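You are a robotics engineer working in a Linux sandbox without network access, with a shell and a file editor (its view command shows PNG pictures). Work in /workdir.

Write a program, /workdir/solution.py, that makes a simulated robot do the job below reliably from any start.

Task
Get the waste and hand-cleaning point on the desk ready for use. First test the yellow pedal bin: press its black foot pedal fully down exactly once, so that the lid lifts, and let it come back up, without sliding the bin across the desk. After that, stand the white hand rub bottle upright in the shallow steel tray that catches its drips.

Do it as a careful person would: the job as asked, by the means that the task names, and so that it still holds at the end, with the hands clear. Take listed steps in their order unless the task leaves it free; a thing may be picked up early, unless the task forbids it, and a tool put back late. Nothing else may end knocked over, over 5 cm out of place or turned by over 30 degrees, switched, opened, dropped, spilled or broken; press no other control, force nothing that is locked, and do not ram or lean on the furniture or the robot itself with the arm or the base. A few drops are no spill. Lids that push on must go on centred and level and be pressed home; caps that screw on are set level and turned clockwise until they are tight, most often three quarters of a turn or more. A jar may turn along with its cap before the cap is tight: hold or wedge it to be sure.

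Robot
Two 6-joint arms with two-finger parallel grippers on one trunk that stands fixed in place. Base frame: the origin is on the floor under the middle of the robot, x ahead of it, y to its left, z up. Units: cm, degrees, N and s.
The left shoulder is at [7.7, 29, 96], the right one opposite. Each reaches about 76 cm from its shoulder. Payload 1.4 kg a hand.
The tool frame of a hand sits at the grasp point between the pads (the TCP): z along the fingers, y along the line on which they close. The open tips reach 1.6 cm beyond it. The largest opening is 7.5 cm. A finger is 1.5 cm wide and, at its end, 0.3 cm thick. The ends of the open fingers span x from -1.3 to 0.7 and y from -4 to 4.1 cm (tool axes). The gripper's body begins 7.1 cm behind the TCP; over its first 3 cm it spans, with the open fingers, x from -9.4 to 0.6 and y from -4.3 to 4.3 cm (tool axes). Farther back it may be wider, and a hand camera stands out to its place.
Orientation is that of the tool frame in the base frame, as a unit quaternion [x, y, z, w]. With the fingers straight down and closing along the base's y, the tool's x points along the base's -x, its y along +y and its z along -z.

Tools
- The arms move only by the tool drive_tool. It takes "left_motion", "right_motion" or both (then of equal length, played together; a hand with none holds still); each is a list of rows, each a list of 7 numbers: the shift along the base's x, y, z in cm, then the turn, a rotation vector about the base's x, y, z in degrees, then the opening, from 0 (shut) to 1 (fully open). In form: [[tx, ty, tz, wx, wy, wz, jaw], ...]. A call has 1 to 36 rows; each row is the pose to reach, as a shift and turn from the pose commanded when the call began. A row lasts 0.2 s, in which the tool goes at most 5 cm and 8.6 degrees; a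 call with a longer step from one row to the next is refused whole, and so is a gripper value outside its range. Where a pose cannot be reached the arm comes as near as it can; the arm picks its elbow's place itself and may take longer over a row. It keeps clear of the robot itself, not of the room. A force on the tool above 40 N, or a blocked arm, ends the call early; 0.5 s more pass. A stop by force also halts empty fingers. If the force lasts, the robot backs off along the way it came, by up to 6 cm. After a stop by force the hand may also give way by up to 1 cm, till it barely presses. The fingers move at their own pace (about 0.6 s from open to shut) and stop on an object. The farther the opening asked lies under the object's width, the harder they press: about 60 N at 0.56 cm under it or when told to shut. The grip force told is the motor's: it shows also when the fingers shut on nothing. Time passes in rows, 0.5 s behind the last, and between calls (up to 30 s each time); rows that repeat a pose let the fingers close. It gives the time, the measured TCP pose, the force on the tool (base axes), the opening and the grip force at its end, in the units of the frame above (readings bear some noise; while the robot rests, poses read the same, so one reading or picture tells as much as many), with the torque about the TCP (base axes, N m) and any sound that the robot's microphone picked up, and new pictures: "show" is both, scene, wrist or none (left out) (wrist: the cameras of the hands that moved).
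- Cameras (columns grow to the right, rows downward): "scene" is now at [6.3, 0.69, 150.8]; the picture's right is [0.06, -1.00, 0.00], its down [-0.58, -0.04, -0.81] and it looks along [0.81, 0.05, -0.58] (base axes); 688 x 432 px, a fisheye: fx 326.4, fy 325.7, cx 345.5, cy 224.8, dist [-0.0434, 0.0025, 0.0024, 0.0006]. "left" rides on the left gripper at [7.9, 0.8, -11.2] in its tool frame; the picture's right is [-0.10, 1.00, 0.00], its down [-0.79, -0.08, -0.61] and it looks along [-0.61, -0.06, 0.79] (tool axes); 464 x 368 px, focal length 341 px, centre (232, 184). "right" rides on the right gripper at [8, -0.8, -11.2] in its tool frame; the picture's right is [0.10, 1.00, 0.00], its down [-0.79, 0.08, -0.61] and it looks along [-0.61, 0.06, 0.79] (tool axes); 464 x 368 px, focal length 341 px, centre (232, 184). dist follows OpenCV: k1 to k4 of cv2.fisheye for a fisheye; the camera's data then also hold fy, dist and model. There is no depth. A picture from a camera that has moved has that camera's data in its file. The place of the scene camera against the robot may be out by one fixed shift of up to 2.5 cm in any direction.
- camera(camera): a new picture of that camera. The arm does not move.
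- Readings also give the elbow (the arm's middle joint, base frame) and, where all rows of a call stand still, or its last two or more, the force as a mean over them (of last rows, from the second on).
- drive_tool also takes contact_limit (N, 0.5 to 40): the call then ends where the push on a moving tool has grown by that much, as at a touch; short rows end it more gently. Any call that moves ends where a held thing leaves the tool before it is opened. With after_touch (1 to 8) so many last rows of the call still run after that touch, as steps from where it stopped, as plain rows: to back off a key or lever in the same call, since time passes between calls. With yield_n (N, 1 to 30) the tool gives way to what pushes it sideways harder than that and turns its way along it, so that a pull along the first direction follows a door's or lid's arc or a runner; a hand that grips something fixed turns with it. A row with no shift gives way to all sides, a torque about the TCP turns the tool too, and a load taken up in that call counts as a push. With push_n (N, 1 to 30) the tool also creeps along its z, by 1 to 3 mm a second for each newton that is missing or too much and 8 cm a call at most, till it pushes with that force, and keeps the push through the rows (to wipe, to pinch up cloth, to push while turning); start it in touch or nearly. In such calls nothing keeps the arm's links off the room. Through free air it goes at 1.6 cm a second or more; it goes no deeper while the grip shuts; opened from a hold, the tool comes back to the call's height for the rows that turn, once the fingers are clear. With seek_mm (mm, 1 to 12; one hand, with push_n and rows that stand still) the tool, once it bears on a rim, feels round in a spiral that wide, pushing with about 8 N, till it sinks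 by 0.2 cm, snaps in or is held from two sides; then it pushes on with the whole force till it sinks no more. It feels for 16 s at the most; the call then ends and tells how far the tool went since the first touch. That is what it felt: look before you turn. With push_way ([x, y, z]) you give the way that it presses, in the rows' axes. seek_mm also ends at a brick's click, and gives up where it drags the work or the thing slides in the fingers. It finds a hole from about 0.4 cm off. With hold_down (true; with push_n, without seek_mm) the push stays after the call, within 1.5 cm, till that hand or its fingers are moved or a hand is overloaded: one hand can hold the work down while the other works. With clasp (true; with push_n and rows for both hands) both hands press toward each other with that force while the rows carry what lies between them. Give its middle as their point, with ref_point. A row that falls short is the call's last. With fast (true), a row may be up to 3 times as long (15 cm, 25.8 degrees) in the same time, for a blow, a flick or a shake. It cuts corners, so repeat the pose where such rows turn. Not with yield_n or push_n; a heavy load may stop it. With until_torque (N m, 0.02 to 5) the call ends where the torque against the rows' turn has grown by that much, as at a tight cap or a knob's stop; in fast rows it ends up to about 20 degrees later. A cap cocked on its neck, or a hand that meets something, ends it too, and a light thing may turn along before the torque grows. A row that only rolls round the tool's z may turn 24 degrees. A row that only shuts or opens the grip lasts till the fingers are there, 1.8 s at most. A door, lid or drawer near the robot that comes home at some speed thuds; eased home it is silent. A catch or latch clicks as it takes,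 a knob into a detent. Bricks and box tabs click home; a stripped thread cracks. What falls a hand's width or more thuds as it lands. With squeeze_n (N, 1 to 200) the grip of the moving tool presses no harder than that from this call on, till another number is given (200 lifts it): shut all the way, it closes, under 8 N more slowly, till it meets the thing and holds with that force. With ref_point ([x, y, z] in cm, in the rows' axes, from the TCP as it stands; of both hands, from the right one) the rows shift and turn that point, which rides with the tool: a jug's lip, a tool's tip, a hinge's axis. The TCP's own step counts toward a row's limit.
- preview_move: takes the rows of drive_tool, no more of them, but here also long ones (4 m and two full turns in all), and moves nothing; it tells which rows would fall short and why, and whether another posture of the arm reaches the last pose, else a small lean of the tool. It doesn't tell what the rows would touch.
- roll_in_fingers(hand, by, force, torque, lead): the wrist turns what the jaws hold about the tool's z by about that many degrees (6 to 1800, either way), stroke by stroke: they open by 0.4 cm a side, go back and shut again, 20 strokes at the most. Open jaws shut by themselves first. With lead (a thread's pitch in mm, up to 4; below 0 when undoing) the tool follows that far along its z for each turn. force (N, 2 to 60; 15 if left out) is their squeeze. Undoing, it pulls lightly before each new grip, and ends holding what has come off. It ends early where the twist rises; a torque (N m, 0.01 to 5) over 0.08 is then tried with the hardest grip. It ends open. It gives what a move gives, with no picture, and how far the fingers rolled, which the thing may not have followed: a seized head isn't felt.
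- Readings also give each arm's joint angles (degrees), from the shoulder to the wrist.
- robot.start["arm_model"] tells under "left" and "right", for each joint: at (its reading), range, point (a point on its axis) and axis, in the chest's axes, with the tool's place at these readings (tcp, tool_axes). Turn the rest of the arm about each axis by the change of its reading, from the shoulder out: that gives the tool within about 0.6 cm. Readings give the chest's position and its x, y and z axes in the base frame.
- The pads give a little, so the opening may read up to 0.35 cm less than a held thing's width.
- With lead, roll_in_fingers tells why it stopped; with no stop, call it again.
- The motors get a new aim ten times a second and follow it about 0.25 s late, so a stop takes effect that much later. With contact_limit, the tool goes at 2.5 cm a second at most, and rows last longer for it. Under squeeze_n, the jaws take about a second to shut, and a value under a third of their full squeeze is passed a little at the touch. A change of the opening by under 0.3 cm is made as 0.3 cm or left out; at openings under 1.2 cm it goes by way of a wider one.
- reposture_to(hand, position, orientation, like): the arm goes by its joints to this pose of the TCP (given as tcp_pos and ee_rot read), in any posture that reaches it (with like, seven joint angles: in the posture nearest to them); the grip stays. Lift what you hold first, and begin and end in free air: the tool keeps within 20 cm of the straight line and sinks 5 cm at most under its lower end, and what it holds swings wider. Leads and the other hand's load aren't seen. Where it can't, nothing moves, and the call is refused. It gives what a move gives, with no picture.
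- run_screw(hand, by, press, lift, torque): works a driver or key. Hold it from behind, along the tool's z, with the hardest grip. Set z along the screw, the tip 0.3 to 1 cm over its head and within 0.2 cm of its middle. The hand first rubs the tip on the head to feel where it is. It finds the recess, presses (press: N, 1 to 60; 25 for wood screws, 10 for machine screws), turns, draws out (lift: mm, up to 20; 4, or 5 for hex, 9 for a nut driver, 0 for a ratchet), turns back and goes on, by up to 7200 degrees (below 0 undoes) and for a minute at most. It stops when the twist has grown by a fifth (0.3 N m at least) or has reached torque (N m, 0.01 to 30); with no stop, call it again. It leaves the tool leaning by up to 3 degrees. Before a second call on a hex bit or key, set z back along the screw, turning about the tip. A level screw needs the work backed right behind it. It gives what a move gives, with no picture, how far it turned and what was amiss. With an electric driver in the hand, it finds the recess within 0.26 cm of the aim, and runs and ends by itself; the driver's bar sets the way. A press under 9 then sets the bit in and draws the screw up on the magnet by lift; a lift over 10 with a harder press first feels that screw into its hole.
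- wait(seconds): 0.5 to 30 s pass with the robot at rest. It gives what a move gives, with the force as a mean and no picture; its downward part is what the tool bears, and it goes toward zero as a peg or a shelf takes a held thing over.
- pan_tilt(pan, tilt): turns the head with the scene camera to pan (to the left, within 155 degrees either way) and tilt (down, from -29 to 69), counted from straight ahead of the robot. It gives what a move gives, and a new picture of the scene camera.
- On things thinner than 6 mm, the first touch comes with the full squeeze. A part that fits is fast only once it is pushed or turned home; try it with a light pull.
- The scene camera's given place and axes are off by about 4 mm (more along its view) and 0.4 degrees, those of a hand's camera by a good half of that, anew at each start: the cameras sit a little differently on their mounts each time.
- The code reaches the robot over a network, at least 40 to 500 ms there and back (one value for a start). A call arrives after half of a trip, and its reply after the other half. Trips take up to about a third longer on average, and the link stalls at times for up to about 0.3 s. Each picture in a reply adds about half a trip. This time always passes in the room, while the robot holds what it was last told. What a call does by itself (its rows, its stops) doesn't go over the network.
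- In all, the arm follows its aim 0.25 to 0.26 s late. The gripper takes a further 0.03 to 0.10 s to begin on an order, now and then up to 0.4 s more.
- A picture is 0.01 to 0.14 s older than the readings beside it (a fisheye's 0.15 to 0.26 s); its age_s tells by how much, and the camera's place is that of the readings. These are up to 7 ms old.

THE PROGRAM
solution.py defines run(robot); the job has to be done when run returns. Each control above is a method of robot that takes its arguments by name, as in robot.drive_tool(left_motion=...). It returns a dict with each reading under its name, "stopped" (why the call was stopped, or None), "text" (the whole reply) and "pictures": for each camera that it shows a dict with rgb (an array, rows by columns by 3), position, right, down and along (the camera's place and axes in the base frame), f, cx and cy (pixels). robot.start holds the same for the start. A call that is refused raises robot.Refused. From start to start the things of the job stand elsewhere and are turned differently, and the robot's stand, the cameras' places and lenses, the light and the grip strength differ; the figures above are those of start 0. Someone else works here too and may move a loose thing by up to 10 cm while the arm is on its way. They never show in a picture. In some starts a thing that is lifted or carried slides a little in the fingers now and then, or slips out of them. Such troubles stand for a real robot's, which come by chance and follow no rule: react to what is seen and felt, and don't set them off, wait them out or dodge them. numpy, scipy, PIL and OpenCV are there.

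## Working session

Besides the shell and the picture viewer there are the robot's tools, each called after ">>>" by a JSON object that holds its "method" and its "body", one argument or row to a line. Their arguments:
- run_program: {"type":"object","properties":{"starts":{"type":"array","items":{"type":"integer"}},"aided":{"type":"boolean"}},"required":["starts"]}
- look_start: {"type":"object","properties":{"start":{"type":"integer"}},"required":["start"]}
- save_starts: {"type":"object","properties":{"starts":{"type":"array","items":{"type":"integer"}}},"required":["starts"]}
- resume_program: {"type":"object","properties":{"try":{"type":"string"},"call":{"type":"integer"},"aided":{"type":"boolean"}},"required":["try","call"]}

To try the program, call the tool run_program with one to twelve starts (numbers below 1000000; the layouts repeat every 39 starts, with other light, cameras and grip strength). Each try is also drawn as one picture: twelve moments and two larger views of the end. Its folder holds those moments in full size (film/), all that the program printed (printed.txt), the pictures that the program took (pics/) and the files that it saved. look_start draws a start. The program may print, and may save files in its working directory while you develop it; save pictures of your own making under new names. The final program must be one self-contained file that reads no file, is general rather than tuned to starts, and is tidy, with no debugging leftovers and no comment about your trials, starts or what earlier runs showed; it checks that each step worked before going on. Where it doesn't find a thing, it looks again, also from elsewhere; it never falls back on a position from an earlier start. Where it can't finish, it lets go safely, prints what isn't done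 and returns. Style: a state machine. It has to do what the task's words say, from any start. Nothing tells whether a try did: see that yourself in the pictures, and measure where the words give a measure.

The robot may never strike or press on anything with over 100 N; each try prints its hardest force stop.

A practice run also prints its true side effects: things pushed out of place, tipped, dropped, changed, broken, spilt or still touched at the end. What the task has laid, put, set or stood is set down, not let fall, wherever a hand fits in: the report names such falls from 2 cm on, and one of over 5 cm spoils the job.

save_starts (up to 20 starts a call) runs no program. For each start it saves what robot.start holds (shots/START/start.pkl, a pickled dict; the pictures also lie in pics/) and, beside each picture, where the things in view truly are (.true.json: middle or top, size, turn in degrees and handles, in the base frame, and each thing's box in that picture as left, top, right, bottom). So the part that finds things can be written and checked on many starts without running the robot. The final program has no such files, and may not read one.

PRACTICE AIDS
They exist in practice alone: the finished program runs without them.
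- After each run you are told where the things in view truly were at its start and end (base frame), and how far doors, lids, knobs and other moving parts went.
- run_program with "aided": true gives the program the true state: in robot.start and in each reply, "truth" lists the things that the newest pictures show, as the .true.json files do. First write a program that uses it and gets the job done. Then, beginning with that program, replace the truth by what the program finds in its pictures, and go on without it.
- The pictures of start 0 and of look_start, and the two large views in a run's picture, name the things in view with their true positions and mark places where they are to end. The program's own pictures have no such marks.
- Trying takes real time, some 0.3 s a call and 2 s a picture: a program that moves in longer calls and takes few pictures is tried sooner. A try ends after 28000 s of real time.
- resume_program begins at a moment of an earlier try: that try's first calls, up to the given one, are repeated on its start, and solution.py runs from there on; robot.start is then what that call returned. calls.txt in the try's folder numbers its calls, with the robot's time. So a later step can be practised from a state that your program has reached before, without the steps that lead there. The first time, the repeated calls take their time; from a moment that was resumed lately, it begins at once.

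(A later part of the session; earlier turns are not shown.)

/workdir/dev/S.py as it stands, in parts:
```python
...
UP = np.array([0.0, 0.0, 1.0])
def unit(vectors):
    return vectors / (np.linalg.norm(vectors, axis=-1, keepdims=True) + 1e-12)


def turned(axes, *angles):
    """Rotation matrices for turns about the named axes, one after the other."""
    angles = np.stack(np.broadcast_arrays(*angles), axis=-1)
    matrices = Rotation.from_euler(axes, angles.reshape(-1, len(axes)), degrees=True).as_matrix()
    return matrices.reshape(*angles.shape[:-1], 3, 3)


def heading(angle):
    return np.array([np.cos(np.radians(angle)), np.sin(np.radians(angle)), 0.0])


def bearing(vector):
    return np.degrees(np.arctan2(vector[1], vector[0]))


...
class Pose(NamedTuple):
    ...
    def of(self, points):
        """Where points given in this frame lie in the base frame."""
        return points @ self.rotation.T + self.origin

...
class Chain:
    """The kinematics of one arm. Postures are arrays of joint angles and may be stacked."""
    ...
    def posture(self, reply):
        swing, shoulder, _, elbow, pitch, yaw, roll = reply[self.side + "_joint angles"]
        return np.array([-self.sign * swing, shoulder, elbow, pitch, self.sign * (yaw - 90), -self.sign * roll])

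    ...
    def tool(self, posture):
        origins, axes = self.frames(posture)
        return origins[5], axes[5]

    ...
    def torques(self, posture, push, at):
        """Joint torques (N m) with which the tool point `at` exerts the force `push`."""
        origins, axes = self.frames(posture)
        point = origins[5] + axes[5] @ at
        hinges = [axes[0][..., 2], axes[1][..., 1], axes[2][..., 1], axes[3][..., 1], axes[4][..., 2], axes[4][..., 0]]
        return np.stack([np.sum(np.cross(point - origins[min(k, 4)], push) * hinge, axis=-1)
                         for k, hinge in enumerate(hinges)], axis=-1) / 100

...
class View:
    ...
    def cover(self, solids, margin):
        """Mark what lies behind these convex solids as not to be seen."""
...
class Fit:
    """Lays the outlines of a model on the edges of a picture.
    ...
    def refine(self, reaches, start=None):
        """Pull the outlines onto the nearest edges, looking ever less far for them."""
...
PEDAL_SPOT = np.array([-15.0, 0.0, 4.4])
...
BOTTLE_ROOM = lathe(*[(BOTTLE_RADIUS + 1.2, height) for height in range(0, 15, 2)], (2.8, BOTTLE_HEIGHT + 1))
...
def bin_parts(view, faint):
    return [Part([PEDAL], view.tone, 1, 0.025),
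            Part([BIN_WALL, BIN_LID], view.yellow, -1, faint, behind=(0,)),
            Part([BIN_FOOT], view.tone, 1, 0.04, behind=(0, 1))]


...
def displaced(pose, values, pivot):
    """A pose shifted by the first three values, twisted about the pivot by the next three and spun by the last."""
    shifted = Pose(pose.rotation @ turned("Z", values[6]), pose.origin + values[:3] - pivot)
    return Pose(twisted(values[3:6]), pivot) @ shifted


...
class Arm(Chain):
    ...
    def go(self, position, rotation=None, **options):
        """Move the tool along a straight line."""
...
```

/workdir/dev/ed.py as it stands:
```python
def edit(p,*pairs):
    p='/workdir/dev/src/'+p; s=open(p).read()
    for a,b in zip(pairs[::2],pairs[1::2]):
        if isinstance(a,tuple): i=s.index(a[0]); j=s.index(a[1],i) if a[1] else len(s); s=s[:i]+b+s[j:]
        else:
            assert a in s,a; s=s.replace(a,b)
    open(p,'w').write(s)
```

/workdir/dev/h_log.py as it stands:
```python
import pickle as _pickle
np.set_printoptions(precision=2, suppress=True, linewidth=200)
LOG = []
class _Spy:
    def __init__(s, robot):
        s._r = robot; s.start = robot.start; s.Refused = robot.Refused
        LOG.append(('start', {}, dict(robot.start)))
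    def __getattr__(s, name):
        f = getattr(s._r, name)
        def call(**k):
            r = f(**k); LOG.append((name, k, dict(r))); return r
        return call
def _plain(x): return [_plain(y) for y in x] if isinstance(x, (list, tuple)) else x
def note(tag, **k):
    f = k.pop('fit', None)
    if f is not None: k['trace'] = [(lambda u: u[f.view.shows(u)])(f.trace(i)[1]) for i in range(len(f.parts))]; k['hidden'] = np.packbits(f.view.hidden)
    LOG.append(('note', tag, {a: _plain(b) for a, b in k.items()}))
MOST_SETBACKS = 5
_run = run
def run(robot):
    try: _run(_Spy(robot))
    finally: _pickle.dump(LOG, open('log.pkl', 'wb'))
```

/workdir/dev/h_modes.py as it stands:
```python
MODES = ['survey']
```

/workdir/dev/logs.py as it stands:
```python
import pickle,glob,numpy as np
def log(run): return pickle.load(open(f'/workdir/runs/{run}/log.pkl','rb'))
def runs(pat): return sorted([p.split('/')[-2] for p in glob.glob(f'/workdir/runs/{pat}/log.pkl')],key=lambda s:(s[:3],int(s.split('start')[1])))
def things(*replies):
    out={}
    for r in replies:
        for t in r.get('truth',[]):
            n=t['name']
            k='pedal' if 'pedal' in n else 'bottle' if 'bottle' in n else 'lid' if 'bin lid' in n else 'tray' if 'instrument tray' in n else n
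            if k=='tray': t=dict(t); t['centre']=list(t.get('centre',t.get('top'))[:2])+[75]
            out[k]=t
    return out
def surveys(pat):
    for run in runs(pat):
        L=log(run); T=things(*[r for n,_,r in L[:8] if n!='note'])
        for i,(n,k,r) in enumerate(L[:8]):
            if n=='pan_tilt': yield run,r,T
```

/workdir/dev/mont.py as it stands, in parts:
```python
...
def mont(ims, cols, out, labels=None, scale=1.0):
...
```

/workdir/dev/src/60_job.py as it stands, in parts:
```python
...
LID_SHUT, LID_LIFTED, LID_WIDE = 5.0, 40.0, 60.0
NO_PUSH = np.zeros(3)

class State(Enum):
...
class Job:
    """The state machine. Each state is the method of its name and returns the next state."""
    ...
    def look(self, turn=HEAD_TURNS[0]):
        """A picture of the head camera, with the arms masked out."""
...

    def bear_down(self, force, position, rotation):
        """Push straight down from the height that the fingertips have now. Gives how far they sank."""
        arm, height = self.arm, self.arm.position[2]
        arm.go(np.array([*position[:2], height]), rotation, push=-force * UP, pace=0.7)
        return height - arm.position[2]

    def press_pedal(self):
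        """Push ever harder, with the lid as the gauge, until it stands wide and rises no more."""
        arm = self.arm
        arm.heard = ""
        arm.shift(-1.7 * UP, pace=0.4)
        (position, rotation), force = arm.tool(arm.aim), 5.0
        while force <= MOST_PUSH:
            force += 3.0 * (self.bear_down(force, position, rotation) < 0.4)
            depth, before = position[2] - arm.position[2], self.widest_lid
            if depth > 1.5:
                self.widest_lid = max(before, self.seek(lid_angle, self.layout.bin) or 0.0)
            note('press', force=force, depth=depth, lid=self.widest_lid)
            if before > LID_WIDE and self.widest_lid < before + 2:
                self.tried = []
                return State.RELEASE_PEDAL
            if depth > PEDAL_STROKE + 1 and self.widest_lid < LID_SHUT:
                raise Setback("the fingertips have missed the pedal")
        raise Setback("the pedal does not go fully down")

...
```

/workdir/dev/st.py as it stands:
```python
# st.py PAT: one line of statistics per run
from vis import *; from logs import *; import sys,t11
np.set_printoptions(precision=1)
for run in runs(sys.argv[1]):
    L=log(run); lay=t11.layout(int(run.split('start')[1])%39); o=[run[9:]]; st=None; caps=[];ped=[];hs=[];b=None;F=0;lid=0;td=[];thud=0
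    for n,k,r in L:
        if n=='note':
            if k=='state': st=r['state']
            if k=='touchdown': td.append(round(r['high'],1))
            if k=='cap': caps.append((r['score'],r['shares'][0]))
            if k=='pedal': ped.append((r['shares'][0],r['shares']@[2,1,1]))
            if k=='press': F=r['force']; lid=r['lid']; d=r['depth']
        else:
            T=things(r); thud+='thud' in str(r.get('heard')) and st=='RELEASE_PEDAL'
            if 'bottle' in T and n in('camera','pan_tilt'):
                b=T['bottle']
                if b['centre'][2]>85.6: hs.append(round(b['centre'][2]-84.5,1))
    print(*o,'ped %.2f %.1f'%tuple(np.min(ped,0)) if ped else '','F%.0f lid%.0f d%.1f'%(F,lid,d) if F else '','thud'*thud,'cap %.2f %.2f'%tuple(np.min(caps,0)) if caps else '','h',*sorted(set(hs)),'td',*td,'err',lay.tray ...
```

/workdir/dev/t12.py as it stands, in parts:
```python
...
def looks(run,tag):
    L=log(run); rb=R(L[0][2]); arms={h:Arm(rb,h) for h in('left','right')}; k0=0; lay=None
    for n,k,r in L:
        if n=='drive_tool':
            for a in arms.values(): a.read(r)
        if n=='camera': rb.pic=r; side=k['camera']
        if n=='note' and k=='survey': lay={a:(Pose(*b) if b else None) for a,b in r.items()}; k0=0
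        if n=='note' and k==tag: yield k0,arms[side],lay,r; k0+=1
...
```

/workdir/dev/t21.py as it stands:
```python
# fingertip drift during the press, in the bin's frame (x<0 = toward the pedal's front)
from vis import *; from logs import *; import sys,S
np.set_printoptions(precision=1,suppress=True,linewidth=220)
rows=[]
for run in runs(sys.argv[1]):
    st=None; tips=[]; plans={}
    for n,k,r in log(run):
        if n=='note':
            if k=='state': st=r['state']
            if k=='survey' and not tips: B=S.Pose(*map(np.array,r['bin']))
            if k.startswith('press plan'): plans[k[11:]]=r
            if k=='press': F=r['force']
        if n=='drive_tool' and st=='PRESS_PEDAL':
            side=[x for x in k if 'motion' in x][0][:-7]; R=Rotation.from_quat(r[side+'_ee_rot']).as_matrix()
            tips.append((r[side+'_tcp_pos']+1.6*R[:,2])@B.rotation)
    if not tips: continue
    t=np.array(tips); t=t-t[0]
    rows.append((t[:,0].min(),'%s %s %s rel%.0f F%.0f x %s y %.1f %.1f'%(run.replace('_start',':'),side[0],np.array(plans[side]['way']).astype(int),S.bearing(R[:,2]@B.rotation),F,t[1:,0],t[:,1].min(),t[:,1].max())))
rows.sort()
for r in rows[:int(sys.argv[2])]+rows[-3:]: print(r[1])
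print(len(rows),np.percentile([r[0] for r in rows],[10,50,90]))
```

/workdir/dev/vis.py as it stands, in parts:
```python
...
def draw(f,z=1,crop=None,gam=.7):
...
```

View /workdir/view/z.png

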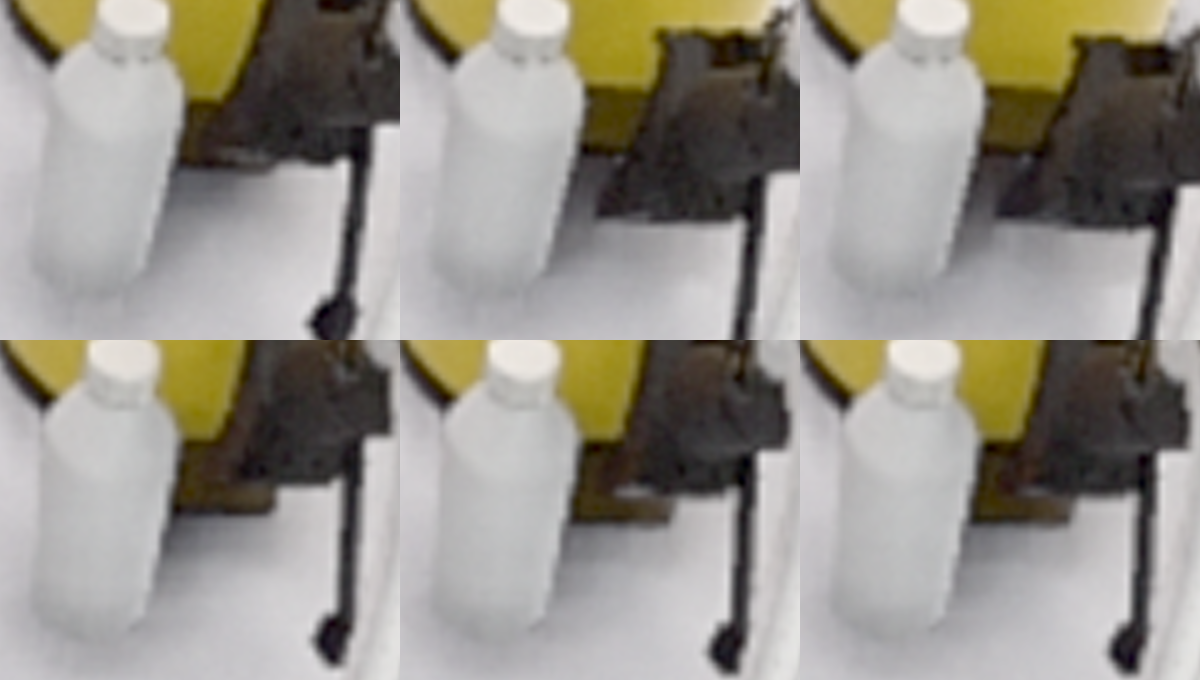

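```bash
cd /workdir/dev && sed -i "s/^for run in runs(sys.argv\[1\]):/for run in [r for r in runs(sys.argv[1]) if r>'013']:/" t21.py && python3 t21.py '0[12]*' 22
```

```text
021:1125 r [40 40 30] rel42 F17 x [-0.5 -0.5 -0.4 -0.6 -2.1 -4.2 -4.4 -4.4] y -0.0 0.9
019:1136 r [20 44  0] rel16 F20 x [-0.4 -0.5 -0.5 -0.5 -1.1 -1.  -1.7 -1.7] y 0.0 0.3
018:1130 r [ 0 44  0] rel12 F20 x [-0.6 -0.6 -0.7 -0.4 -0.9 -1.  -1.2 -1.3 -1.6] y -0.4 0.0
020:1121 r [-10  44   0] rel10 F20 x [-0.5 -0.6 -0.6 -0.6 -1.  -1.1 -1.3 -1.2 -1.6] y -0.4 0.0
018:1121 r [-10  44   0] rel9 F20 x [-0.4 -0.5 -0.6 -0.5 -1.  -1.  -1.1 -1.1 -1.5] y -0.4 0.0
020:1120 r [20 44 30] rel33 F23 x [-0.3 -0.4 -0.4 -0.4 -1.1 -1.1 -1.2 -1.5] y -0.2 0.0
015:88 r [ 0 44 30] rel15 F20 x [-0.5 -0.5 -0.5 -0.5 -1.4 -1.4 -1.4] y -0.1 0.0
020:1136 r [20 44  0] rel15 F20 x [-0.4 -0.4 -0.5 -0.6 -1.  -1.  -1.4 -1.4] y 0.0 0.2
018:1128 r [-10  44   0] rel13 F20 x [-0.3 -0.3 -0.4 -0.5 -0.9 -1.  -1.1 -1.4] y -0.5 0.0
017:118 r [ 0 44  0] rel9 F23 x [-0.4 -0.4 -0.5 -0.4 -1.  -1.  -1.1 -1.4] y -0.3 0.0
018:1120 r [20 44 30] rel34 F20 x [-0.5 -0.5 -0.6 -0.6 -1.1 -1.1 -1.3 -1.4] y -0.3 0.0
013:67 r [20 44 30] rel34 F17 x [-0.5 -0.5 -0.5 -0.5 -0.9 -1.  -1.1 -1.3] y -0.3 0.0
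016:97 r [ 0 44  0] rel10 F20 x [-0.4 -0.5 -0.6 -0.7 -1.2 -1.2 -1.3 -1.2] y -0.4 0.0
017:116 r [ 0 44  0] rel10 F20 x [-0.4 -0.5 -0.4 -0.3 -0.7 -0.7 -0.8 -1.  -1.3] y -0.5 0.0
019:1134 r [ 0 44  0] rel10 F20 x [-0.4 -0.5 -0.6 -0.7 -1.1 -1.2 -1.2 -1.1] y -0.3 0.0
014:84 r [-10  44   0] rel12 F20 x [-0.2 -0.3 -0.3 -0.3 -0.6 -0.6 -1.2 -1.1] y -0.5 0.0
017:113 r [-10  44   0] rel5 F20 x [-0.4 -0.5 -0.6 -0.3 -0.8 -0.9 -1.1 -1.1] y -0.4 0.0
013:41 r [ 0 44  0] rel12 F14 x [-0.8 -0.8 -0.9 -1.  -1.  -1.1 -1.  -1.  -1.1] y -0.2 0.1
014:67 r [20 44 30] rel34 F20 x [-0.5 -0.6 -0.5 -0.6 -1.1 -1.1 -1.1] y -0.3 0.0
020:1119 r [ 0 44  0] rel15 F20 x [-0.3 -0.3 -0.4 -0.6 -1.1 -1.1 -1.1] y -0.1 0.1
013:56 r [-10  44   0] rel6 F17 x [-0.2 -0.3 -0.3 -0.3 -0.7 -0.6 -1.1 -1. ] y -0.2 0.0
020:1134 r [ 0 44  0] rel11 F20 x [-0.3 -0.4 -0.6 -0.5 -1.  -1.  -1.  -1. ] y -0.1 0.0
020:1124 r [-10  44   0] rel9 F20 x [-0.3 -0.2  0.1  0.2 -0.3 -0.2 -0.3] y -0.4 0.0
016:98 r [ 0 44  0] rel14 F20 x [-0.2 -0.3 -0.1  0.  -0.  -0.2 -0.2 -0.2] y -0.2 0.0
014:70 r [-10  44   0] rel9 F20 x [-0.2 -0.2 -0.2  0.1 -0.1 -0.2 -0.2 -0.2] y -0.2 0.0
93 [-1.4 -0.8 -0.5]
```

```bash
cd /workdir/dev
python3 - <<'EOF'
from ed import edit
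edit('60_job.py',
("    def bear_down(","    def press_pedal"),
'''    def bear_down(self, force, position, rotation):
        """Push down from the height that the fingertips have now. Gives how far they sank.

        The soft wrist draws the tips back as the pedal gives, so the push leans a little forward.
        """
        arm, height = self.arm, self.arm.position[2]
        way = PUSH_LEAN * heading(bearing(rotation[:, 2])) - UP
        arm.go(np.array([*position[:2], height]), rotation, push=force * way, pace=0.7)
        return height - arm.position[2]

''',
"NO_PUSH = np.zeros(3)","NO_PUSH, PUSH_LEAN = np.zeros(3), 0.2")
EOF
cat > h_press.py <<'EOF'
PUSH_LEAN = float(np.random.default_rng().choice(LEANS)); print('lean', PUSH_LEAN)
_bd = Job.bear_down
def _bear(self, *a):
    if not any(k == 'tip' for n, k, r in LOG if n == 'note'): self.arm.look(); note('tip', F=0, lean=PUSH_LEAN)
    r = _bd(self, *a); self.arm.look(); note('tip', F=a[0], lean=PUSH_LEAN); return r
Job.bear_down = _bear
Job.withdraw = lambda self: State.END
EOF
echo "LEANS = [0, 0.2, 0.2, 0.35]" > h_modes.py; python3 build.py h_log.py h_modes.py h_press.py
cat > t24.py <<'EOF'
from vis import *; from logs import *; import S
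for run in('021_start1125','019_start1136','018_start1121','020_start1124','019_start1131'):
    L=log(run); st=None
    for n,k,r in L:
        if n=='note' and k=='state': st=r['state']
        if n=='drive_tool' and st=='PRESS_PEDAL':
            c=S.Chain(L[0][2],[x for x in k if 'motion' in x][0][:-7]); q=c.posture(r); R=c.tool(q)[1]; A=S.turned('Z',S.bearing(R[:,2]))
            J=np.array([c.torques(q,A[:,i],S.FINGERTIP) for i in range(3)]); C=100*(J/S.STIFFNESS)@J.T
            print(run,q.round(),np.linalg.inv(C).round(1).tolist()); break
EOF
python3 t24.py
```

```text
021_start1125 [-66.  30. 120.  -9.  38. -14.] [[6.4, -0.8, -4.5], [-0.8, 1.6, 1.2], [-4.5, 1.2, 5.5]]
019_start1136 [-56.  34. 113. -13.  16. -19.] [[6.9, -0.9, -5.6], [-0.9, 1.6, 1.1], [-5.6, 1.1, 6.2]]
018_start1121 [ 17.  26. 127. -21. -10.   7.] [[8.6, 0.5, -7.5], [0.5, 1.6, -0.7], [-7.5, -0.7, 8.3]]
020_start1124 [23. 59. 65.  9. -7.  9.] [[5.7, 0.5, -3.6], [0.5, 1.2, -0.4], [-3.6, -0.4, 3.3]]
019_start1131 [ 17.  64.  76. -27.   9. -75.] [[29.7, -6.2, -11.7], [-6.2, 2.4, 2.5], [-11.7, 2.5, 5.4]]
```

>>> {"method": "run_program", "body": {
  "starts": [1125,1136,1121,1130,1120,88,1128,1124,1131,1139],
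  "aided": true
}}

```text
start 1125: the program ran to its end; ended at 59 s after 48 calls; force stops 0; side effects: none; picture: runs/022_start1125/film.png
truly, at the start (base frame, cm): soiled waste bin pedal middle [33.9, -64.0, 78.9], turned to -0.0 degrees (shut 0.0, open 6.0); hand rub bottle middle [33.9, -54.0, 84.5], turned 59.0 degrees; instrument tray top [59.7, -34.6, 75.3], turned 78.0 degrees; instrument tray middle [59.7, -34.6, 75.9], turned 78.0 degrees
truly, at the end (base frame, cm): soiled waste bin pedal middle [33.9, -64.0, 78.9], turned to -0.0 degrees (shut 0.0, open 6.0); hand rub bottle middle [33.9, -54.0, 84.5], turned 59.0 degrees; instrument tray top [59.7, -34.6, 75.3], turned 78.0 degrees; soiled waste bin middle [44.0, -75.1, 92.2], turned -138.0 degrees; treatment plan sheet middle [11.9, -87.4, 75.0], its own corners [[-6.2, -86.4, 75.0], [5.0, -104.2, 75.1], [30.1, -88.3, 75.1], [18.9, -70.6, 75.0]], 100% lying open; soiled waste bin lid middle [44.0, -75.0, 111.3], turned to -0.0 degrees (shut 0.0, open 94.0); instrument tray middle [59.7, -34.6, 75.9], turned 78.0 degrees; pen middle [76.9, -68.2, 75.5], turned -73.0 degrees
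truly, parts that move: soiled waste bin pedal turns from 0 (shut) to 6 (open) degrees: -0 at the start, -0 to 6.5 on the way, -0 at the end; soiled waste bin lid turns from 0 (shut) to 94 (open) degrees: -0 at the start, -0 to 40.4 on the way, -0 at the end
lean 0.2
Not done: the lid was not seen to come back down.
Not done: the bottle was not seen standing in the tray.

start 1136: the program ran to its end; ended at 73 s after 44 calls; force stops 0; side effects: none; picture: runs/022_start1136/film.png
truly, at the start (base frame, cm): soiled waste bin pedal middle [37.3, -68.5, 78.9], turned to -0.0 degrees (shut 0.0, open 6.0); hand rub bottle middle [38.7, -54.7, 84.5], turned -48.0 degrees; instrument tray top [61.2, -42.4, 75.3], turned -137.0 degrees; soiled waste bin lid middle [47.4, -79.5, 111.3], turned to -0.0 degrees (shut 0.0, open 94.0); soiled waste bin middle [47.5, -79.6, 92.2], turned -137.0 degrees; treatment plan sheet middle [15.1, -91.7, 75.0], its own corners [[-3.0, -90.8, 75.0], [8.3, -108.5, 75.1], [33.3, -92.5, 75.1], [22.0, -74.8, 75.0]], 100% lying open
truly, at the end (base frame, cm): soiled waste bin pedal middle [37.3, -68.5, 78.9], turned to -0.0 degrees (shut 0.0, open 6.0); hand rub bottle middle [38.7, -54.7, 84.5], turned -48.0 degrees; instrument tray top [61.2, -42.4, 75.3], turned -137.0 degrees; soiled waste bin middle [47.5, -79.6, 92.2], turned -137.0 degrees; treatment plan sheet middle [15.1, -91.7, 75.0], its own corners [[-3.0, -90.8, 75.0], [8.3, -108.5, 75.1], [33.3, -92.5, 75.1], [22.0, -74.8, 75.0]], 100% lying open; soiled waste bin lid middle [47.4, -79.5, 111.3], turned to -0.0 degrees (shut 0.0, open 94.0); instrument tray middle [61.2, -42.4, 75.9], turned -137.0 degrees; pen middle [80.3, -72.5, 75.5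], turned -72.0 degrees
truly, parts that move: soiled waste bin pedal turns from 0 (shut) to 6 (open) degrees: -0 at the start, -0 to 6.5 on the way, -0 at the end; soiled waste bin lid turns from 0 (shut) to 94 (open) degrees: -0 at the start, -0 to 22 on the way, -0 at the end
lean 0.0
Not done: the lid was not seen to come back down.
Not done: the bottle was not seen standing in the tray.

start 1121: the program ran to its end; ended at 63 s after 50 calls; force stops 0; side effects: none; picture: runs/022_start1121/film.png
truly, at the start (base frame, cm): soiled waste bin pedal middle [50.5, -19.2, 78.9], turned to -0.0 degrees (shut 0.0, open 6.0); hand rub bottle middle [50.2, 0.3, 84.5], turned 137.0 degrees; instrument tray top [58.3, 17.4, 75.3], turned -117.0 degrees; instrument tray middle [58.3, 17.4, 75.9], turned -117.0 degrees
truly, at the end (base frame, cm): soiled waste bin pedal middle [50.5, -19.2, 78.9], turned to -0.0 degrees (shut 0.0, open 6.0); hand rub bottle middle [50.2, 0.3, 84.5], turned 137.0 degrees; instrument tray top [58.3, 17.4, 75.3], turned -117.0 degrees; soiled waste bin middle [65.4, -20.5, 92.2], turned -95.0 degrees; soiled waste bin lid middle [65.3, -20.5, 111.3], turned to -0.0 degrees (shut 0.0, open 94.0); treatment plan sheet middle [67.4, -52.8, 75.0], its own corners [[53.4, -64.5, 75.0], [73.7, -69.9, 75.1], [81.4, -41.2, 75.1], [61.1, -35.8, 75.0]], 100% lying open; instrument tray middle [58.3, 17.4, 75.9], turned -117.0 degrees
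truly, parts that move: soiled waste bin pedal turns from 0 (shut) to 6 (open) degrees: -0 at the start, -0 to 6.5 on the way, -0 at the end; soiled waste bin lid turns from 0 (shut) to 94 (open) degrees: -0 at the start, -0 to 26.9 on the way, -0 at the end
lean 0.35
Not done: the lid was not seen to come back down.
Not done: the bottle was not seen standing in the tray.

start 1130: the program ran to its end; ended at 70 s after 50 calls; force stops 0; side effects: none; picture: runs/022_start1130/film.png
truly, at the start (base frame, cm): soiled waste bin pedal middle [50.7, -24.2, 78.9], turned to -0.0 degrees (shut 0.0, open 6.0); hand rub bottle middle [59.5, -5.7, 84.5], turned -38.0 degrees; instrument tray top [53.4, 20.0, 75.3], turned -108.0 degrees; instrument tray middle [53.4, 20.0, 75.9], turned -108.0 degrees
truly, at the end (base frame, cm): soiled waste bin pedal middle [50.7, -24.2, 78.9], turned to -0.0 degrees (shut 0.0, open 6.0); hand rub bottle middle [59.5, -5.7, 84.5], turned -38.0 degrees; instrument tray top [53.4, 20.0, 75.3], turned -108.0 degrees; soiled waste bin middle [65.7, -25.0, 92.2], turned -93.0 degrees; soiled waste bin lid middle [65.6, -25.0, 111.3], turned to -0.0 degrees (shut 0.0, open 94.0); treatment plan sheet middle [67.2, -57.1, 75.0], its own corners [[53.6, -69.2, 75.0], [74.1, -73.9, 75.1], [80.8, -45.0, 75.1], [60.3, -40.3, 75.0]], 100% lying open
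truly, parts that move: soiled waste bin pedal turns from 0 (shut) to 6 (open) degrees: -0 at the start, -0 to 6.5 on the way, -0 at the end; soiled waste bin lid turns from 0 (shut) to 94 (open) degrees: -0 at the start, -0 to 11.4 on the way, -0 at the end
lean 0.35
Not done: the lid was not seen to come back down.
Not done: the bottle was not seen standing in the tray.

start 1120: the program ran to its end; ended at 58 s after 37 calls; force stops 0; side effects: soiled bin pedal is still touched; picture: runs/022_start1120/film.png
truly, at the start (base frame, cm): soiled waste bin pedal middle [59.6, -18.8, 78.9], turned to -0.0 degrees (shut 0.0, open 6.0); hand rub bottle middle [56.0, -11.0, 84.5], turned 150.0 degrees; instrument tray middle [69.6, 21.0, 75.9], turned -94.0 degrees
truly, at the end (base frame, cm): soiled waste bin pedal middle [59.6, -18.8, 78.9], turned to -0.0 degrees (shut 0.0, open 6.0); hand rub bottle middle [56.0, -11.0, 84.5], turned 150.0 degrees; instrument tray top [69.6, 21.0, 75.3], turned -94.0 degrees; soiled waste bin middle [74.6, -18.9, 92.2], turned -90.0 degrees; soiled waste bin lid middle [74.5, -18.9, 111.3], turned to -0.0 degrees (shut 0.0, open 94.0); treatment plan sheet middle [77.5, -50.9, 75.0], its own corners [[64.5, -63.6, 75.0], [85.2, -67.4, 75.1], [90.5, -38.2, 75.1], [69.9, -34.4, 75.0]], 100% lying open; instrument tray middle [69.6, 21.0, 75.9], turned -94.0 degrees
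truly, parts that move: soiled waste bin pedal turns from 0 (shut) to 6 (open) degrees: -0 at the start, -0 to -0 on the way, -0 at the end; soiled waste bin lid turns from 0 (shut) to 94 (open) degrees: -0 at the start, -0 to -0 on the way, -0 at the end
lean 0.0
PRESS_PEDAL: the fingertips have missed the pedal
Not done: the pedal was not seen to go fully down.
Not done: the bottle was not seen standing in the tray.

start 88: the program ran to its end; ended at 74 s after 42 calls; force stops 0; side effects: none; picture: runs/022_start88/film.png
truly, at the start (base frame, cm): soiled waste bin pedal middle [58.8, -14.1, 78.9], turned to -0.0 degrees (shut 0.0, open 6.0); hand rub bottle middle [55.0, -5.0, 84.5], turned 173.0 degrees; instrument tray top [63.1, 24.4, 75.3], turned -148.0 degrees; instrument tray middle [63.1, 24.4, 75.9], turned -148.0 degrees
truly, at the end (base frame, cm): soiled waste bin pedal middle [58.8, -14.1, 78.9], turned to -0.0 degrees (shut 0.0, open 6.0); hand rub bottle middle [55.0, -5.0, 84.5], turned 173.0 degrees; instrument tray top [63.1, 24.4, 75.3], turned -148.0 degrees; soiled waste bin middle [73.8, -13.5, 92.2], turned -88.0 degrees; soiled waste bin lid middle [73.7, -13.5, 111.3], turned to -0.0 degrees (shut 0.0, open 94.0); instrument tray middle [63.1, 24.4, 75.9], turned -148.0 degrees; treatment plan sheet middle [75.1, -50.8, 75.0], its own corners [[62.6, -64.1, 75.0], [83.4, -67.0, 75.1], [87.5, -37.6, 75.1], [66.7, -34.6, 75.0]], 100% lying open; pen middle [89.7, 16.0, 75.5], turned -23.0 degrees
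truly, parts that move: soiled waste bin pedal turns from 0 (shut) to 6 (open) degrees: -0 at the start, -0 to 6.5 on the way, -0 at the end; soiled waste bin lid turns from 0 (shut) to 94 (open) degrees: -0 at the start, -0 to 23 on the way, -0 at the end
lean 0.0
Not done: the lid was not seen to come back down.
Not done: the bottle was not seen standing in the tray.

start 1128: the program ran to its end; ended at 74 s after 48 calls; force stops 0; side effects: none; picture: runs/022_start1128/film.png
truly, at the start (base frame, cm): soiled waste bin pedal middle [58.0, -9.0, 78.9], turned to -0.0 degrees (shut 0.0, open 6.0); hand rub bottle middle [52.7, 15.2, 84.5], turned 174.0 degrees; instrument tray top [69.2, 14.2, 75.3], turned 1.0 degrees
truly, at the end (base frame, cm): soiled waste bin pedal middle [58.0, -9.0, 78.9], turned to -0.0 degrees (shut 0.0, open 6.0); hand rub bottle middle [52.7, 15.2, 84.5], turned 174.0 degrees; instrument tray top [69.2, 14.2, 75.3], turned 1.0 degrees; soiled waste bin middle [73.0, -8.8, 92.2], turned -89.0 degrees; instrument tray middle [69.2, 14.2, 75.9], turned 1.0 degrees; soiled waste bin lid middle [72.9, -8.8, 111.3], turned to -0.0 degrees (shut 0.0, open 94.0); treatment plan sheet middle [73.4, -47.0, 75.0], its own corners [[60.6, -60.0, 75.0], [81.3, -63.4, 75.1], [86.2, -34.1, 75.1], [65.4, -30.7, 75.0]], 100% lying open; pen middle [89.6, 20.4, 75.5], turned -24.0 degrees
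truly, parts that move: soiled waste bin pedal turns from 0 (shut) to 6 (open) degrees: -0 at the start, -0 to 6.5 on the way, -0 at the end; soiled waste bin lid turns from 0 (shut) to 94 (open) degrees: -0 at the start, -0 to 34.9 on the way, -0 at the end
lean 0.35
Not done: the lid was not seen to come back down.
Not done: the bottle was not seen standing in the tray.

start 1124: the program ran to its end; ended at 82 s after 46 calls; force stops 0; side effects: none; picture: runs/022_start1124/film.png
truly, at the start (base frame, cm): soiled waste bin pedal middle [65.5, -6.8, 78.9], turned to -0.0 degrees (shut 0.0, open 6.0); hand rub bottle middle [64.0, 17.2, 84.5], turned 76.0 degrees; instrument tray top [65.2, 38.8, 75.3], turned -147.0 degrees
truly, at the end (base frame, cm): soiled waste bin pedal middle [65.5, -6.8, 78.9], turned to -0.0 degrees (shut 0.0, open 6.0); hand rub bottle middle [64.0, 17.2, 84.5], turned 76.0 degrees; instrument tray top [65.2, 38.8, 75.3], turned -147.0 degrees; soiled waste bin middle [80.4, -5.9, 92.2], turned -87.0 degrees; soiled waste bin lid middle [80.3, -5.9, 111.3], turned to -0.0 degrees (shut 0.0, open 94.0); treatment plan sheet middle [82.8, -44.7, 75.0], its own corners [[70.6, -58.3, 75.0], [91.5, -60.6, 75.1], [94.9, -31.2, 75.1], [74.0, -28.8, 75.0]], 100% lying open; pen middle [95.7, 24.1, 75.5], turned -22.0 degrees
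truly, parts that move: soiled waste bin pedal turns from 0 (shut) to 6 (open) degrees: -0 at the start, -0 to 6.5 on the way, -0 at the end; soiled waste bin lid turns from 0 (shut) to 94 (open) degrees: -0 at the start, -0 to 24.4 on the way, -0 at the end
lean 0.35
Not done: the lid was not seen to come back down.
Not done: the bottle was not seen standing in the tray.

start 1131: the program ran to its end; ended at 77 s after 44 calls; force stops 0; side effects: soiled bin pedal is still touched; picture: runs/022_start1131/film.png
truly, at the start (base frame, cm): soiled waste bin pedal middle [73.6, -9.7, 78.9], turned to -0.0 degrees (shut 0.0, open 6.0); hand rub bottle middle [66.0, 3.1, 84.5], turned 83.0 degrees; instrument tray top [69.9, 28.9, 75.3], turned 12.0 degrees; instrument tray middle [69.9, 28.9, 75.9], turned 12.0 degrees
truly, at the end (base frame, cm): soiled waste bin pedal middle [73.6, -9.7, 78.9], turned to 0.0 degrees (shut 0.0, open 6.0); hand rub bottle middle [66.0, 3.1, 84.5], turned 83.0 degrees; instrument tray top [69.9, 28.9, 75.3], turned 12.0 degrees; soiled waste bin middle [88.6, -9.2, 92.2], turned -88.0 degrees; treatment plan sheet middle [80.3, -41.5, 75.0], its own corners [[67.8, -54.7, 75.0], [88.6, -57.6, 75.1], [92.7, -28.2, 75.1], [71.9, -25.3, 75.0]], 100% lying open; soiled waste bin lid middle [88.5, -9.2, 111.3], turned to -0.0 degrees (shut 0.0, open 94.0); instrument tray middle [69.9, 28.9, 75.9], turned 12.0 degrees
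truly, parts that move: soiled waste bin pedal turns from 0 (shut) to 6 (open) degrees: -0 at the start, -0 to 6.5 on the way, 0 at the end; soiled waste bin lid turns from 0 (shut) to 94 (open) degrees: -0 at the start, -0 to 12.9 on the way, -0 at the end
lean 0.0
Not done: the lid was not seen to come back down.
Not done: the bottle was not seen standing in the tray.

start 1139: the program ran to its end; ended at 62 s after 46 calls; force stops 0; side effects: none; picture: runs/022_start1139/film.png
truly, at the start (base frame, cm): soiled waste bin pedal middle [60.3, 36.6, 78.9], turned to -0.0 degrees (shut 0.0, open 6.0); hand rub bottle middle [37.9, 38.6, 84.5], turned 79.0 degrees; instrument tray top [44.5, 60.1, 75.3], turned -81.0 degrees; instrument tray middle [44.5, 60.1, 75.9], turned -81.0 degrees
truly, at the end (base frame, cm): soiled waste bin pedal middle [60.3, 36.6, 78.9], turned to -0.0 degrees (shut 0.0, open 6.0); hand rub bottle middle [37.9, 38.6, 84.5], turned 79.0 degrees; soiled waste bin middle [70.6, 47.5, 92.2], turned -43.0 degrees; instrument tray middle [44.5, 60.1, 75.9], turned -81.0 degrees; treatment plan sheet middle [86.0, 17.2, 75.0], its own corners [[86.4, -1.0, 75.0], [103.2, 11.6, 75.1], [85.5, 35.4, 75.1], [68.7, 22.8, 75.0]], 100% lying open; soiled waste bin lid middle [70.5, 47.4, 111.3], turned to -0.0 degrees (shut 0.0, open 94.0); pen middle [61.1, 79.8, 75.5], turned 22.0 degrees
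truly, parts that move: soiled waste bin pedal turns from 0 (shut) to 6 (open) degrees: -0 at the start, -0 to 6.5 on the way, -0 at the end; soiled waste bin lid turns from 0 (shut) to 94 (open) degrees: -0 at the start, -0 to 22.2 on the way, -0 at the end
lean 0.2
Not done: the lid was not seen to come back down.
Not done: the bottle was not seen standing in the tray.
```

```bash
cd /workdir/dev; python3 tl.py 022_start1120 AIM WITHDRAW | cut -c1-150 | grep -v "^    left\|^    right\|stayed\|tip" ; python3 tl.py 020_start1120 AIM PRESS | grep "pedal\|plan right"; python3 show.py '02[02]_start1120' pedal 3 1 >/dev/null; python3 t21.py '022*' 7
```

```text
== 022_start1120
AIM_AT_PEDAL
      press plan left 11.22 [10. 24. 90.] 1.37 0.47 52.66 -2.93 5.53
      press plan right 26.74 [10. 44. 30.] 1.56 3.4 104.61 5.52 4.15
  23.8 [ 51.5 -21.5  86.1] p44.0 [-6  0  0] 7.5 
    scene -0.0 [56.0, -11.0, 84.5] 0
  26.7 [ 51.5 -21.5  86.1] p44.0 [-3  0  0] 0.0 
      pedal [0.7 0.8 0.6] [-0.7  0.3  1.   2.1 -2.7  0.4 -1. ]
  28.9 [ 54.5 -19.9  84.8] p40.4 [-1  0  2] 0.0 
  30.0 [ 54.2 -19.9  84.4] p40.9 [-1 -1  1] 0.0 
  31.0 [ 54.4 -20.   84.6] p41.1 [-3 -1  1] 0.0 
      pedal [0.5 0.8 0.7] [-0.7  0.5  1.   2.1 -2.7  1.  -0.6]
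  33.3 [ 56.6 -19.1  83. ] p40.5 [-5  0  2] 0.0 
  34.6 [ 56.2 -19.   82.5] p41.0 [0 0 2] 0.0 
      pedal [0.4 0.9 0.5] [-0.5  0.6  0.8  2.1 -2.7  1.3 -0.2]
  36.4 [ 56.2 -19.1  82.3] p41.2 [-4 -1  1] 0.0 
  37.5 [ 56.5 -19.1  82.5] p41.0 [-5  0  2] 0.0 
PRESS_PEDAL
  39.5 [ 56.6 -19.2  81.5] p40.4 [-2  0  5] 0.0 
  41.6 [ 55.6 -19.4  80.7] p43.3 [-1  0  2] 0.0 
      press 5.0 0.12 0.0
  43.3 [ 53.9 -19.7  77.5] p47.5 [-1  1  2] 0.0 
    scene -0.0 [56.0, -11.0, 84.5] 0
      press 5.0 3.3 1.0
  45.7 [ 53.9 -19.7  76.9] p46.8 [-10  -4  17] 0.0 
    scene -0.0 [56.0, -11.0, 84.5] 0
      press 5.0 3.96 1.0
RELEASE_PEDAL
  47.5 [ 54.2 -19.6  76.9] p45.7 [-13  -5  18] 0.0 
  49.2 [ 55.2 -19.7  77. ] p43.3 [-10  -3  12] 0.0 
  50.9 [ 55.5 -19.6  77.1] p42.8 [-3 -3  7] 0.0 
  57.8 [ 55.6 -19.5  79.5] p43.5 [ 0  0 -3] 0.0 
      press plan right 26.52 [20. 44. 30.] 1.36 4.26 100.18 6.39 4.15
      pedal [0.9 1.  0.9] [ 1.2  0.1  0.5  1.7 -1.1 -0.4 -0.4]
      pedal [0.9 1.  0.9] [ 1.2  0.3  0.4  1.6 -1.3 -0.  -0.6]
      pedal [0.7 1.  0.9] [ 1.2  0.4  0.5  1.8 -1.2  0.1 -0.6]
022:1120 r [10 44 30] rel27 F5 x [-1.  -2.8 -2.8] y -0.6 0.0
022:1136 r [20 44  0] rel15 F20 x [-0.4 -0.5 -0.6 -0.7 -1.  -1.  -1.7 -1.7] y 0.0 0.1
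022:88 r [ 0 44 30] rel15 F17 x [-0.3 -0.3 -0.5 -0.4 -0.8 -0.8 -1.2] y -0.3 0.0
022:1125 r [40 44 30] rel35 F20 x [-0.3 -0.4 -0.2 -0.2 -0.3 -0.6 -0.6 -0.6 -0.5] y 0.0 0.7
022:1131 r [ 10  28 -75] rel25 F17 x [-0.1 -0.1 -0.3 -0.2 -0.2 -0.2 -0.5 -0.5] y -0.1 0.1
022:1130 r [ 0 44  0] rel11 F29 x [-0.2 -0.2 -0.2  0.2  0.4  0.5  0.7  0.4 -0.3 -0.4 -0.5] y -0.2 0.1
022:1121 r [-10  44   0] rel9 F29 x [-0.3 -0.3 -0.3  0.   0.2  0.2  0.5 -0.  -0.1 -0.2 -0.3] y -0.5 0.0
022:1128 r [-10  44   0] rel13 F26 x [-0.2 -0.2 -0.1  0.1  0.2  0.4 -0.1 -0.1 -0. ] y -0.5 0.0
022:1124 r [-10  44   0] rel8 F26 x [-0.   0.   0.5  0.9  1.2  1.5  1.3  0.6  0.6] y -0.9 0.0
022:1139 l [30 44  0] rel-10 F23 x [0.  0.  0.2 0.5 0.7 0.4 0.5 0.3 0.3] y 0.0 0.9
10 [-1.8 -0.5 -0. ]
```

View /workdir/view/z.png

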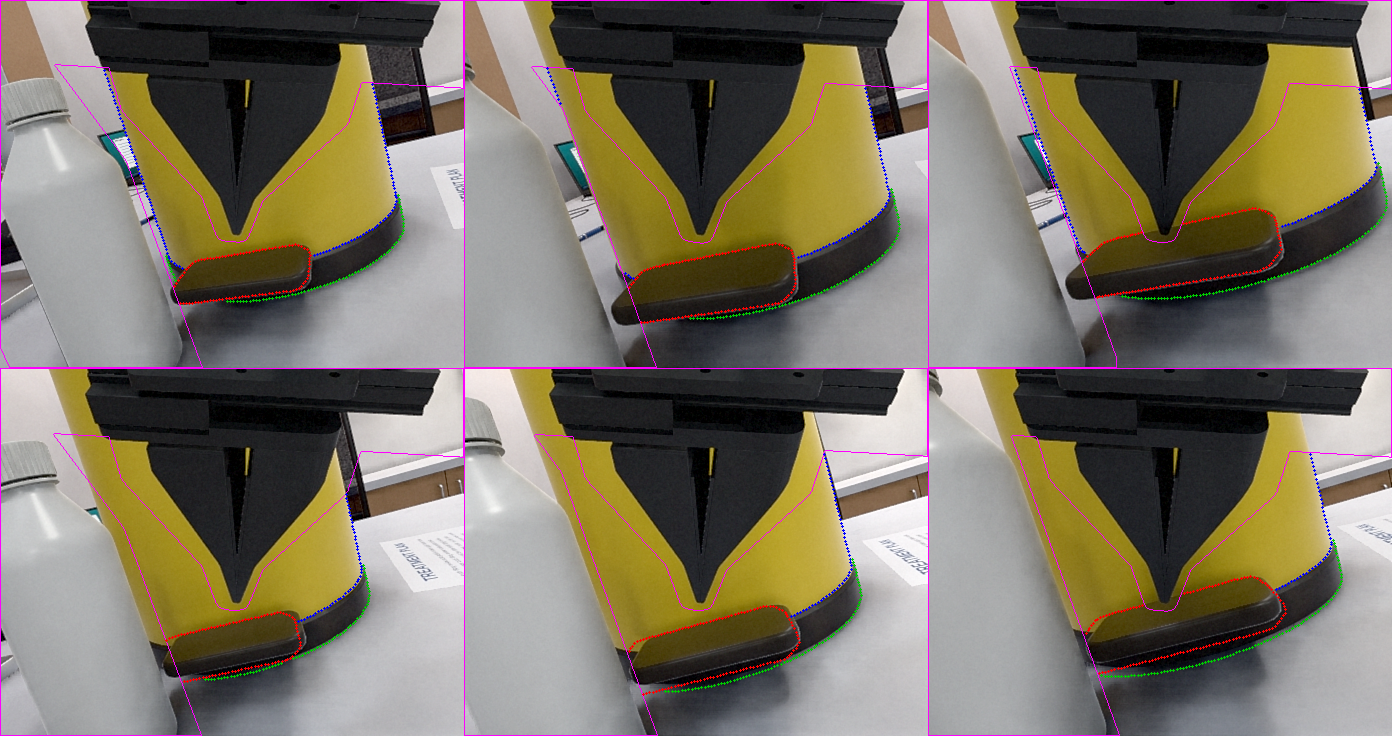

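```bash
cd /workdir/dev; cat t12.py; python3 st.py '0[12]*' 2>/dev/null | head -0; python3 - <<'EOF'
from logs import *
np.set_printoptions(precision=2,suppress=True,linewidth=200)
R=[]
for run in [r for r in runs('0[12]*') if r>'016']:
    p=[r for n,k,r in log(run) if n=='note' and k=='pedal']
    s=np.array([x['shares']@[2,1,1] for x in p]); R.append((s.min(),run,s,np.array([x['shares'][0] for x in p]),(p[-1]['values']-p[0]['values'])[:3]))
R.sort(key=lambda r:r[0])
for r in R[:14]: print(*r[1:])
print(len(R))
EOF
```

```text
# replay pedal looks
from vis import *; from logs import *; import sys,S
from multiprocessing import Pool
np.set_printoptions(precision=1)
class R:
    def __init__(s,st): s.start=st
    def camera(s,camera): return s.pic
def looks(run,tag):
    L=log(run); rb=R(L[0][2]); arms={h:Arm(rb,h) for h in('left','right')}; k0=0; lay=None
    for n,k,r in L:
        if n=='drive_tool':
            for a in arms.values(): a.read(r)
        if n=='camera': rb.pic=r; side=k['camera']
        if n=='note' and k=='survey': lay={a:(Pose(*b) if b else None) for a,b in r.items()}; k0=0
        if n=='note' and k==tag: yield k0,arms[side],lay,r; k0+=1
def one(run):
    out=[run[2:3]+run[9:].rjust(4)]; ims=[]; n=0
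    for k,a,lay,r in looks(run,'pedal'):
        if k==0: seen=np.zeros(7); n+=1
        if seen is None or n>2: continue
        v=a.look(); old=seen
        if lay['bottle']: v.cover([displaced(lay['bottle'],seen,a.position).of(BOTTLE_ROOM)],0)
        seen=sight_pedal(v,a.position,lay['bin'],seen,(1.4,.4,.25)[k]); N=S.NOTES['pedal']
        out+=['%.2f/%.1f'%(N['shares'][0],N['shares']@[2,1,1]),(N["values"]-old)[[0,1,2,6]]]
        if N['shares']@[2,1,1]<2.6: ims.append(draw(N['fit'])[::-1,::-1])
    return out,ims
if __name__=='__main__':
  ims=[]
  with Pool(2) as P:
    for o,i in P.imap(one,runs(sys.argv[1])): print(*o); ims+=i
  if ims: mont(ims[:6],3,'../view/z.png',scale=.9)
022_start1120 [2.92 2.57 2.28] [0.74 0.53 0.43] [ 0.21  0.31 -0.19]
017_start111 [2.61 2.56 2.85] [0.41 0.37 0.53] [ 0.69 -0.06  0.17]
017_start117 [2.77 3.49 3.48] [0.88 0.88 0.85] [-0.16 -0.2   0.13]
017_start92 [3.54 2.79 2.89] [0.9  0.86 0.68] [-0.35 -0.37  0.2 ]
016_start92 [3.37 2.8  3.15] [0.89 0.86 0.84] [-0.13  0.1   0.12]
021_start1135 [3.47 2.83 2.84] [0.91 0.56 0.58] [ 0.06 -0.05  0.07]
019_start1135 [3.53 2.87 2.83] [0.91 0.63 0.57] [ 0.09 -0.08  0.06]
017_start116 [3.68 3.48 2.9 ] [0.91 0.89 0.62] [ 0.1  -0.08  0.01]
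019_start1141 [3.59 3.28 2.9 ] [0.89 0.78 0.58] [0.02 0.03 0.02]
019_start1137 [3.81 3.64 2.91] [0.93 0.88 0.6 ] [0.04 0.02 0.02]
016_start99 [3.59 3.13 2.91] [0.9  0.64 0.57] [0.07 0.08 0.06]
021_start1139 [3.67 3.6  2.93] [0.9  0.87 0.59] [-0.04  0.34  0.12]
022_start1131 [2.93 3.32 3.41] [0.86 0.83 0.82] [0.01 0.3  0.11]
019_start1142 [3.56 3.13 2.93] [0.89 0.63 0.56] [ 0.07  0.06 -0.02]
74
```

```bash
cd /workdir/dev && cat > t25.py <<'EOF'
from t12 import *
np.set_printoptions(precision=2)
ims=[]
for run in sys.argv[1:]:
  for k,a,lay,r in looks(run,'pedal'):
    if k==0: seen=np.zeros(7)
    v=a.look(); v.cover([displaced(lay['bottle'],seen,a.position).of(BOTTLE_ROOM)],0)
    seen=r['values']; tcp=a.position
    place=lambda x: displaced(lay['bin'],x,tcp)
    ray=np.append(unit(place(seen).of(PEDAL_SPOT)-v.eye),np.zeros(4))
    F=[Fit(v,bin_parts(v,0.01),place,np.zeros(7),1.4*np.array([1,1,1,2.5,2.5,2.5,3.5])).refine((10,6,3,2),seen+d*ray) for d in(-1,0,1,1.5,2,3)]
    print(run,k,*['%.2f@%.1f'%(f.shares@[2,1,1],(f.values-seen)@ray) for f in F])
    f=max(F,key=lambda f:f.shares@[2,1,1]); print('   ',f.shares,f.values); ims.append(draw(f,gam=.6)[::-1,::-1])
mont(ims,3,'../view/z.png')
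EOF
python3 t25.py 022_start1120 017_start111
```

```text
022_start1120 0 2.55@0.9 2.96@1.6 3.69@2.2 3.69@2.2 3.69@2.2 3.20@2.6
    [0.9  0.9  0.99] [ 1.56  0.18  0.43  1.58 -1.08 -0.34 -0.81]
022_start1120 1 2.55@0.1 2.45@1.2 3.69@2.2 3.69@2.2 2.95@2.4 2.91@2.4
    [0.85 1.   0.99] [ 1.56  0.26  0.42  1.72 -1.12 -0.03 -0.92]
022_start1120 2 1.94@0.0 2.48@1.5 3.15@1.8 3.15@1.8 2.78@2.0 2.66@2.1
    [0.62 0.98 0.92] [ 1.36  0.34  0.52  1.91 -1.03  0.18 -1.01]Traceback (most recent call last):
  File "/workdir/dev/t25.py", line 10, in <module>
    ray=np.append(unit(place(seen).of(PEDAL_SPOT)-v.eye),np.zeros(4))
                       ~~~~~^^^^^^
  File "/workdir/dev/t25.py", line 9, in <lambda>
    place=lambda x: displaced(lay['bin'],x,tcp)
                    ~~~~~~~~~^^^^^^^^^^^^^^^^^^
  File "/workdir/dev/S.py", line 633, in displaced
    shifted = Pose(pose.rotation @ turned("Z", values[6]), pose.origin + values[:3] - pivot)
                                               ~~~~~~^^^
IndexError: index 6 is out of bounds for axis 0 with size 6
```

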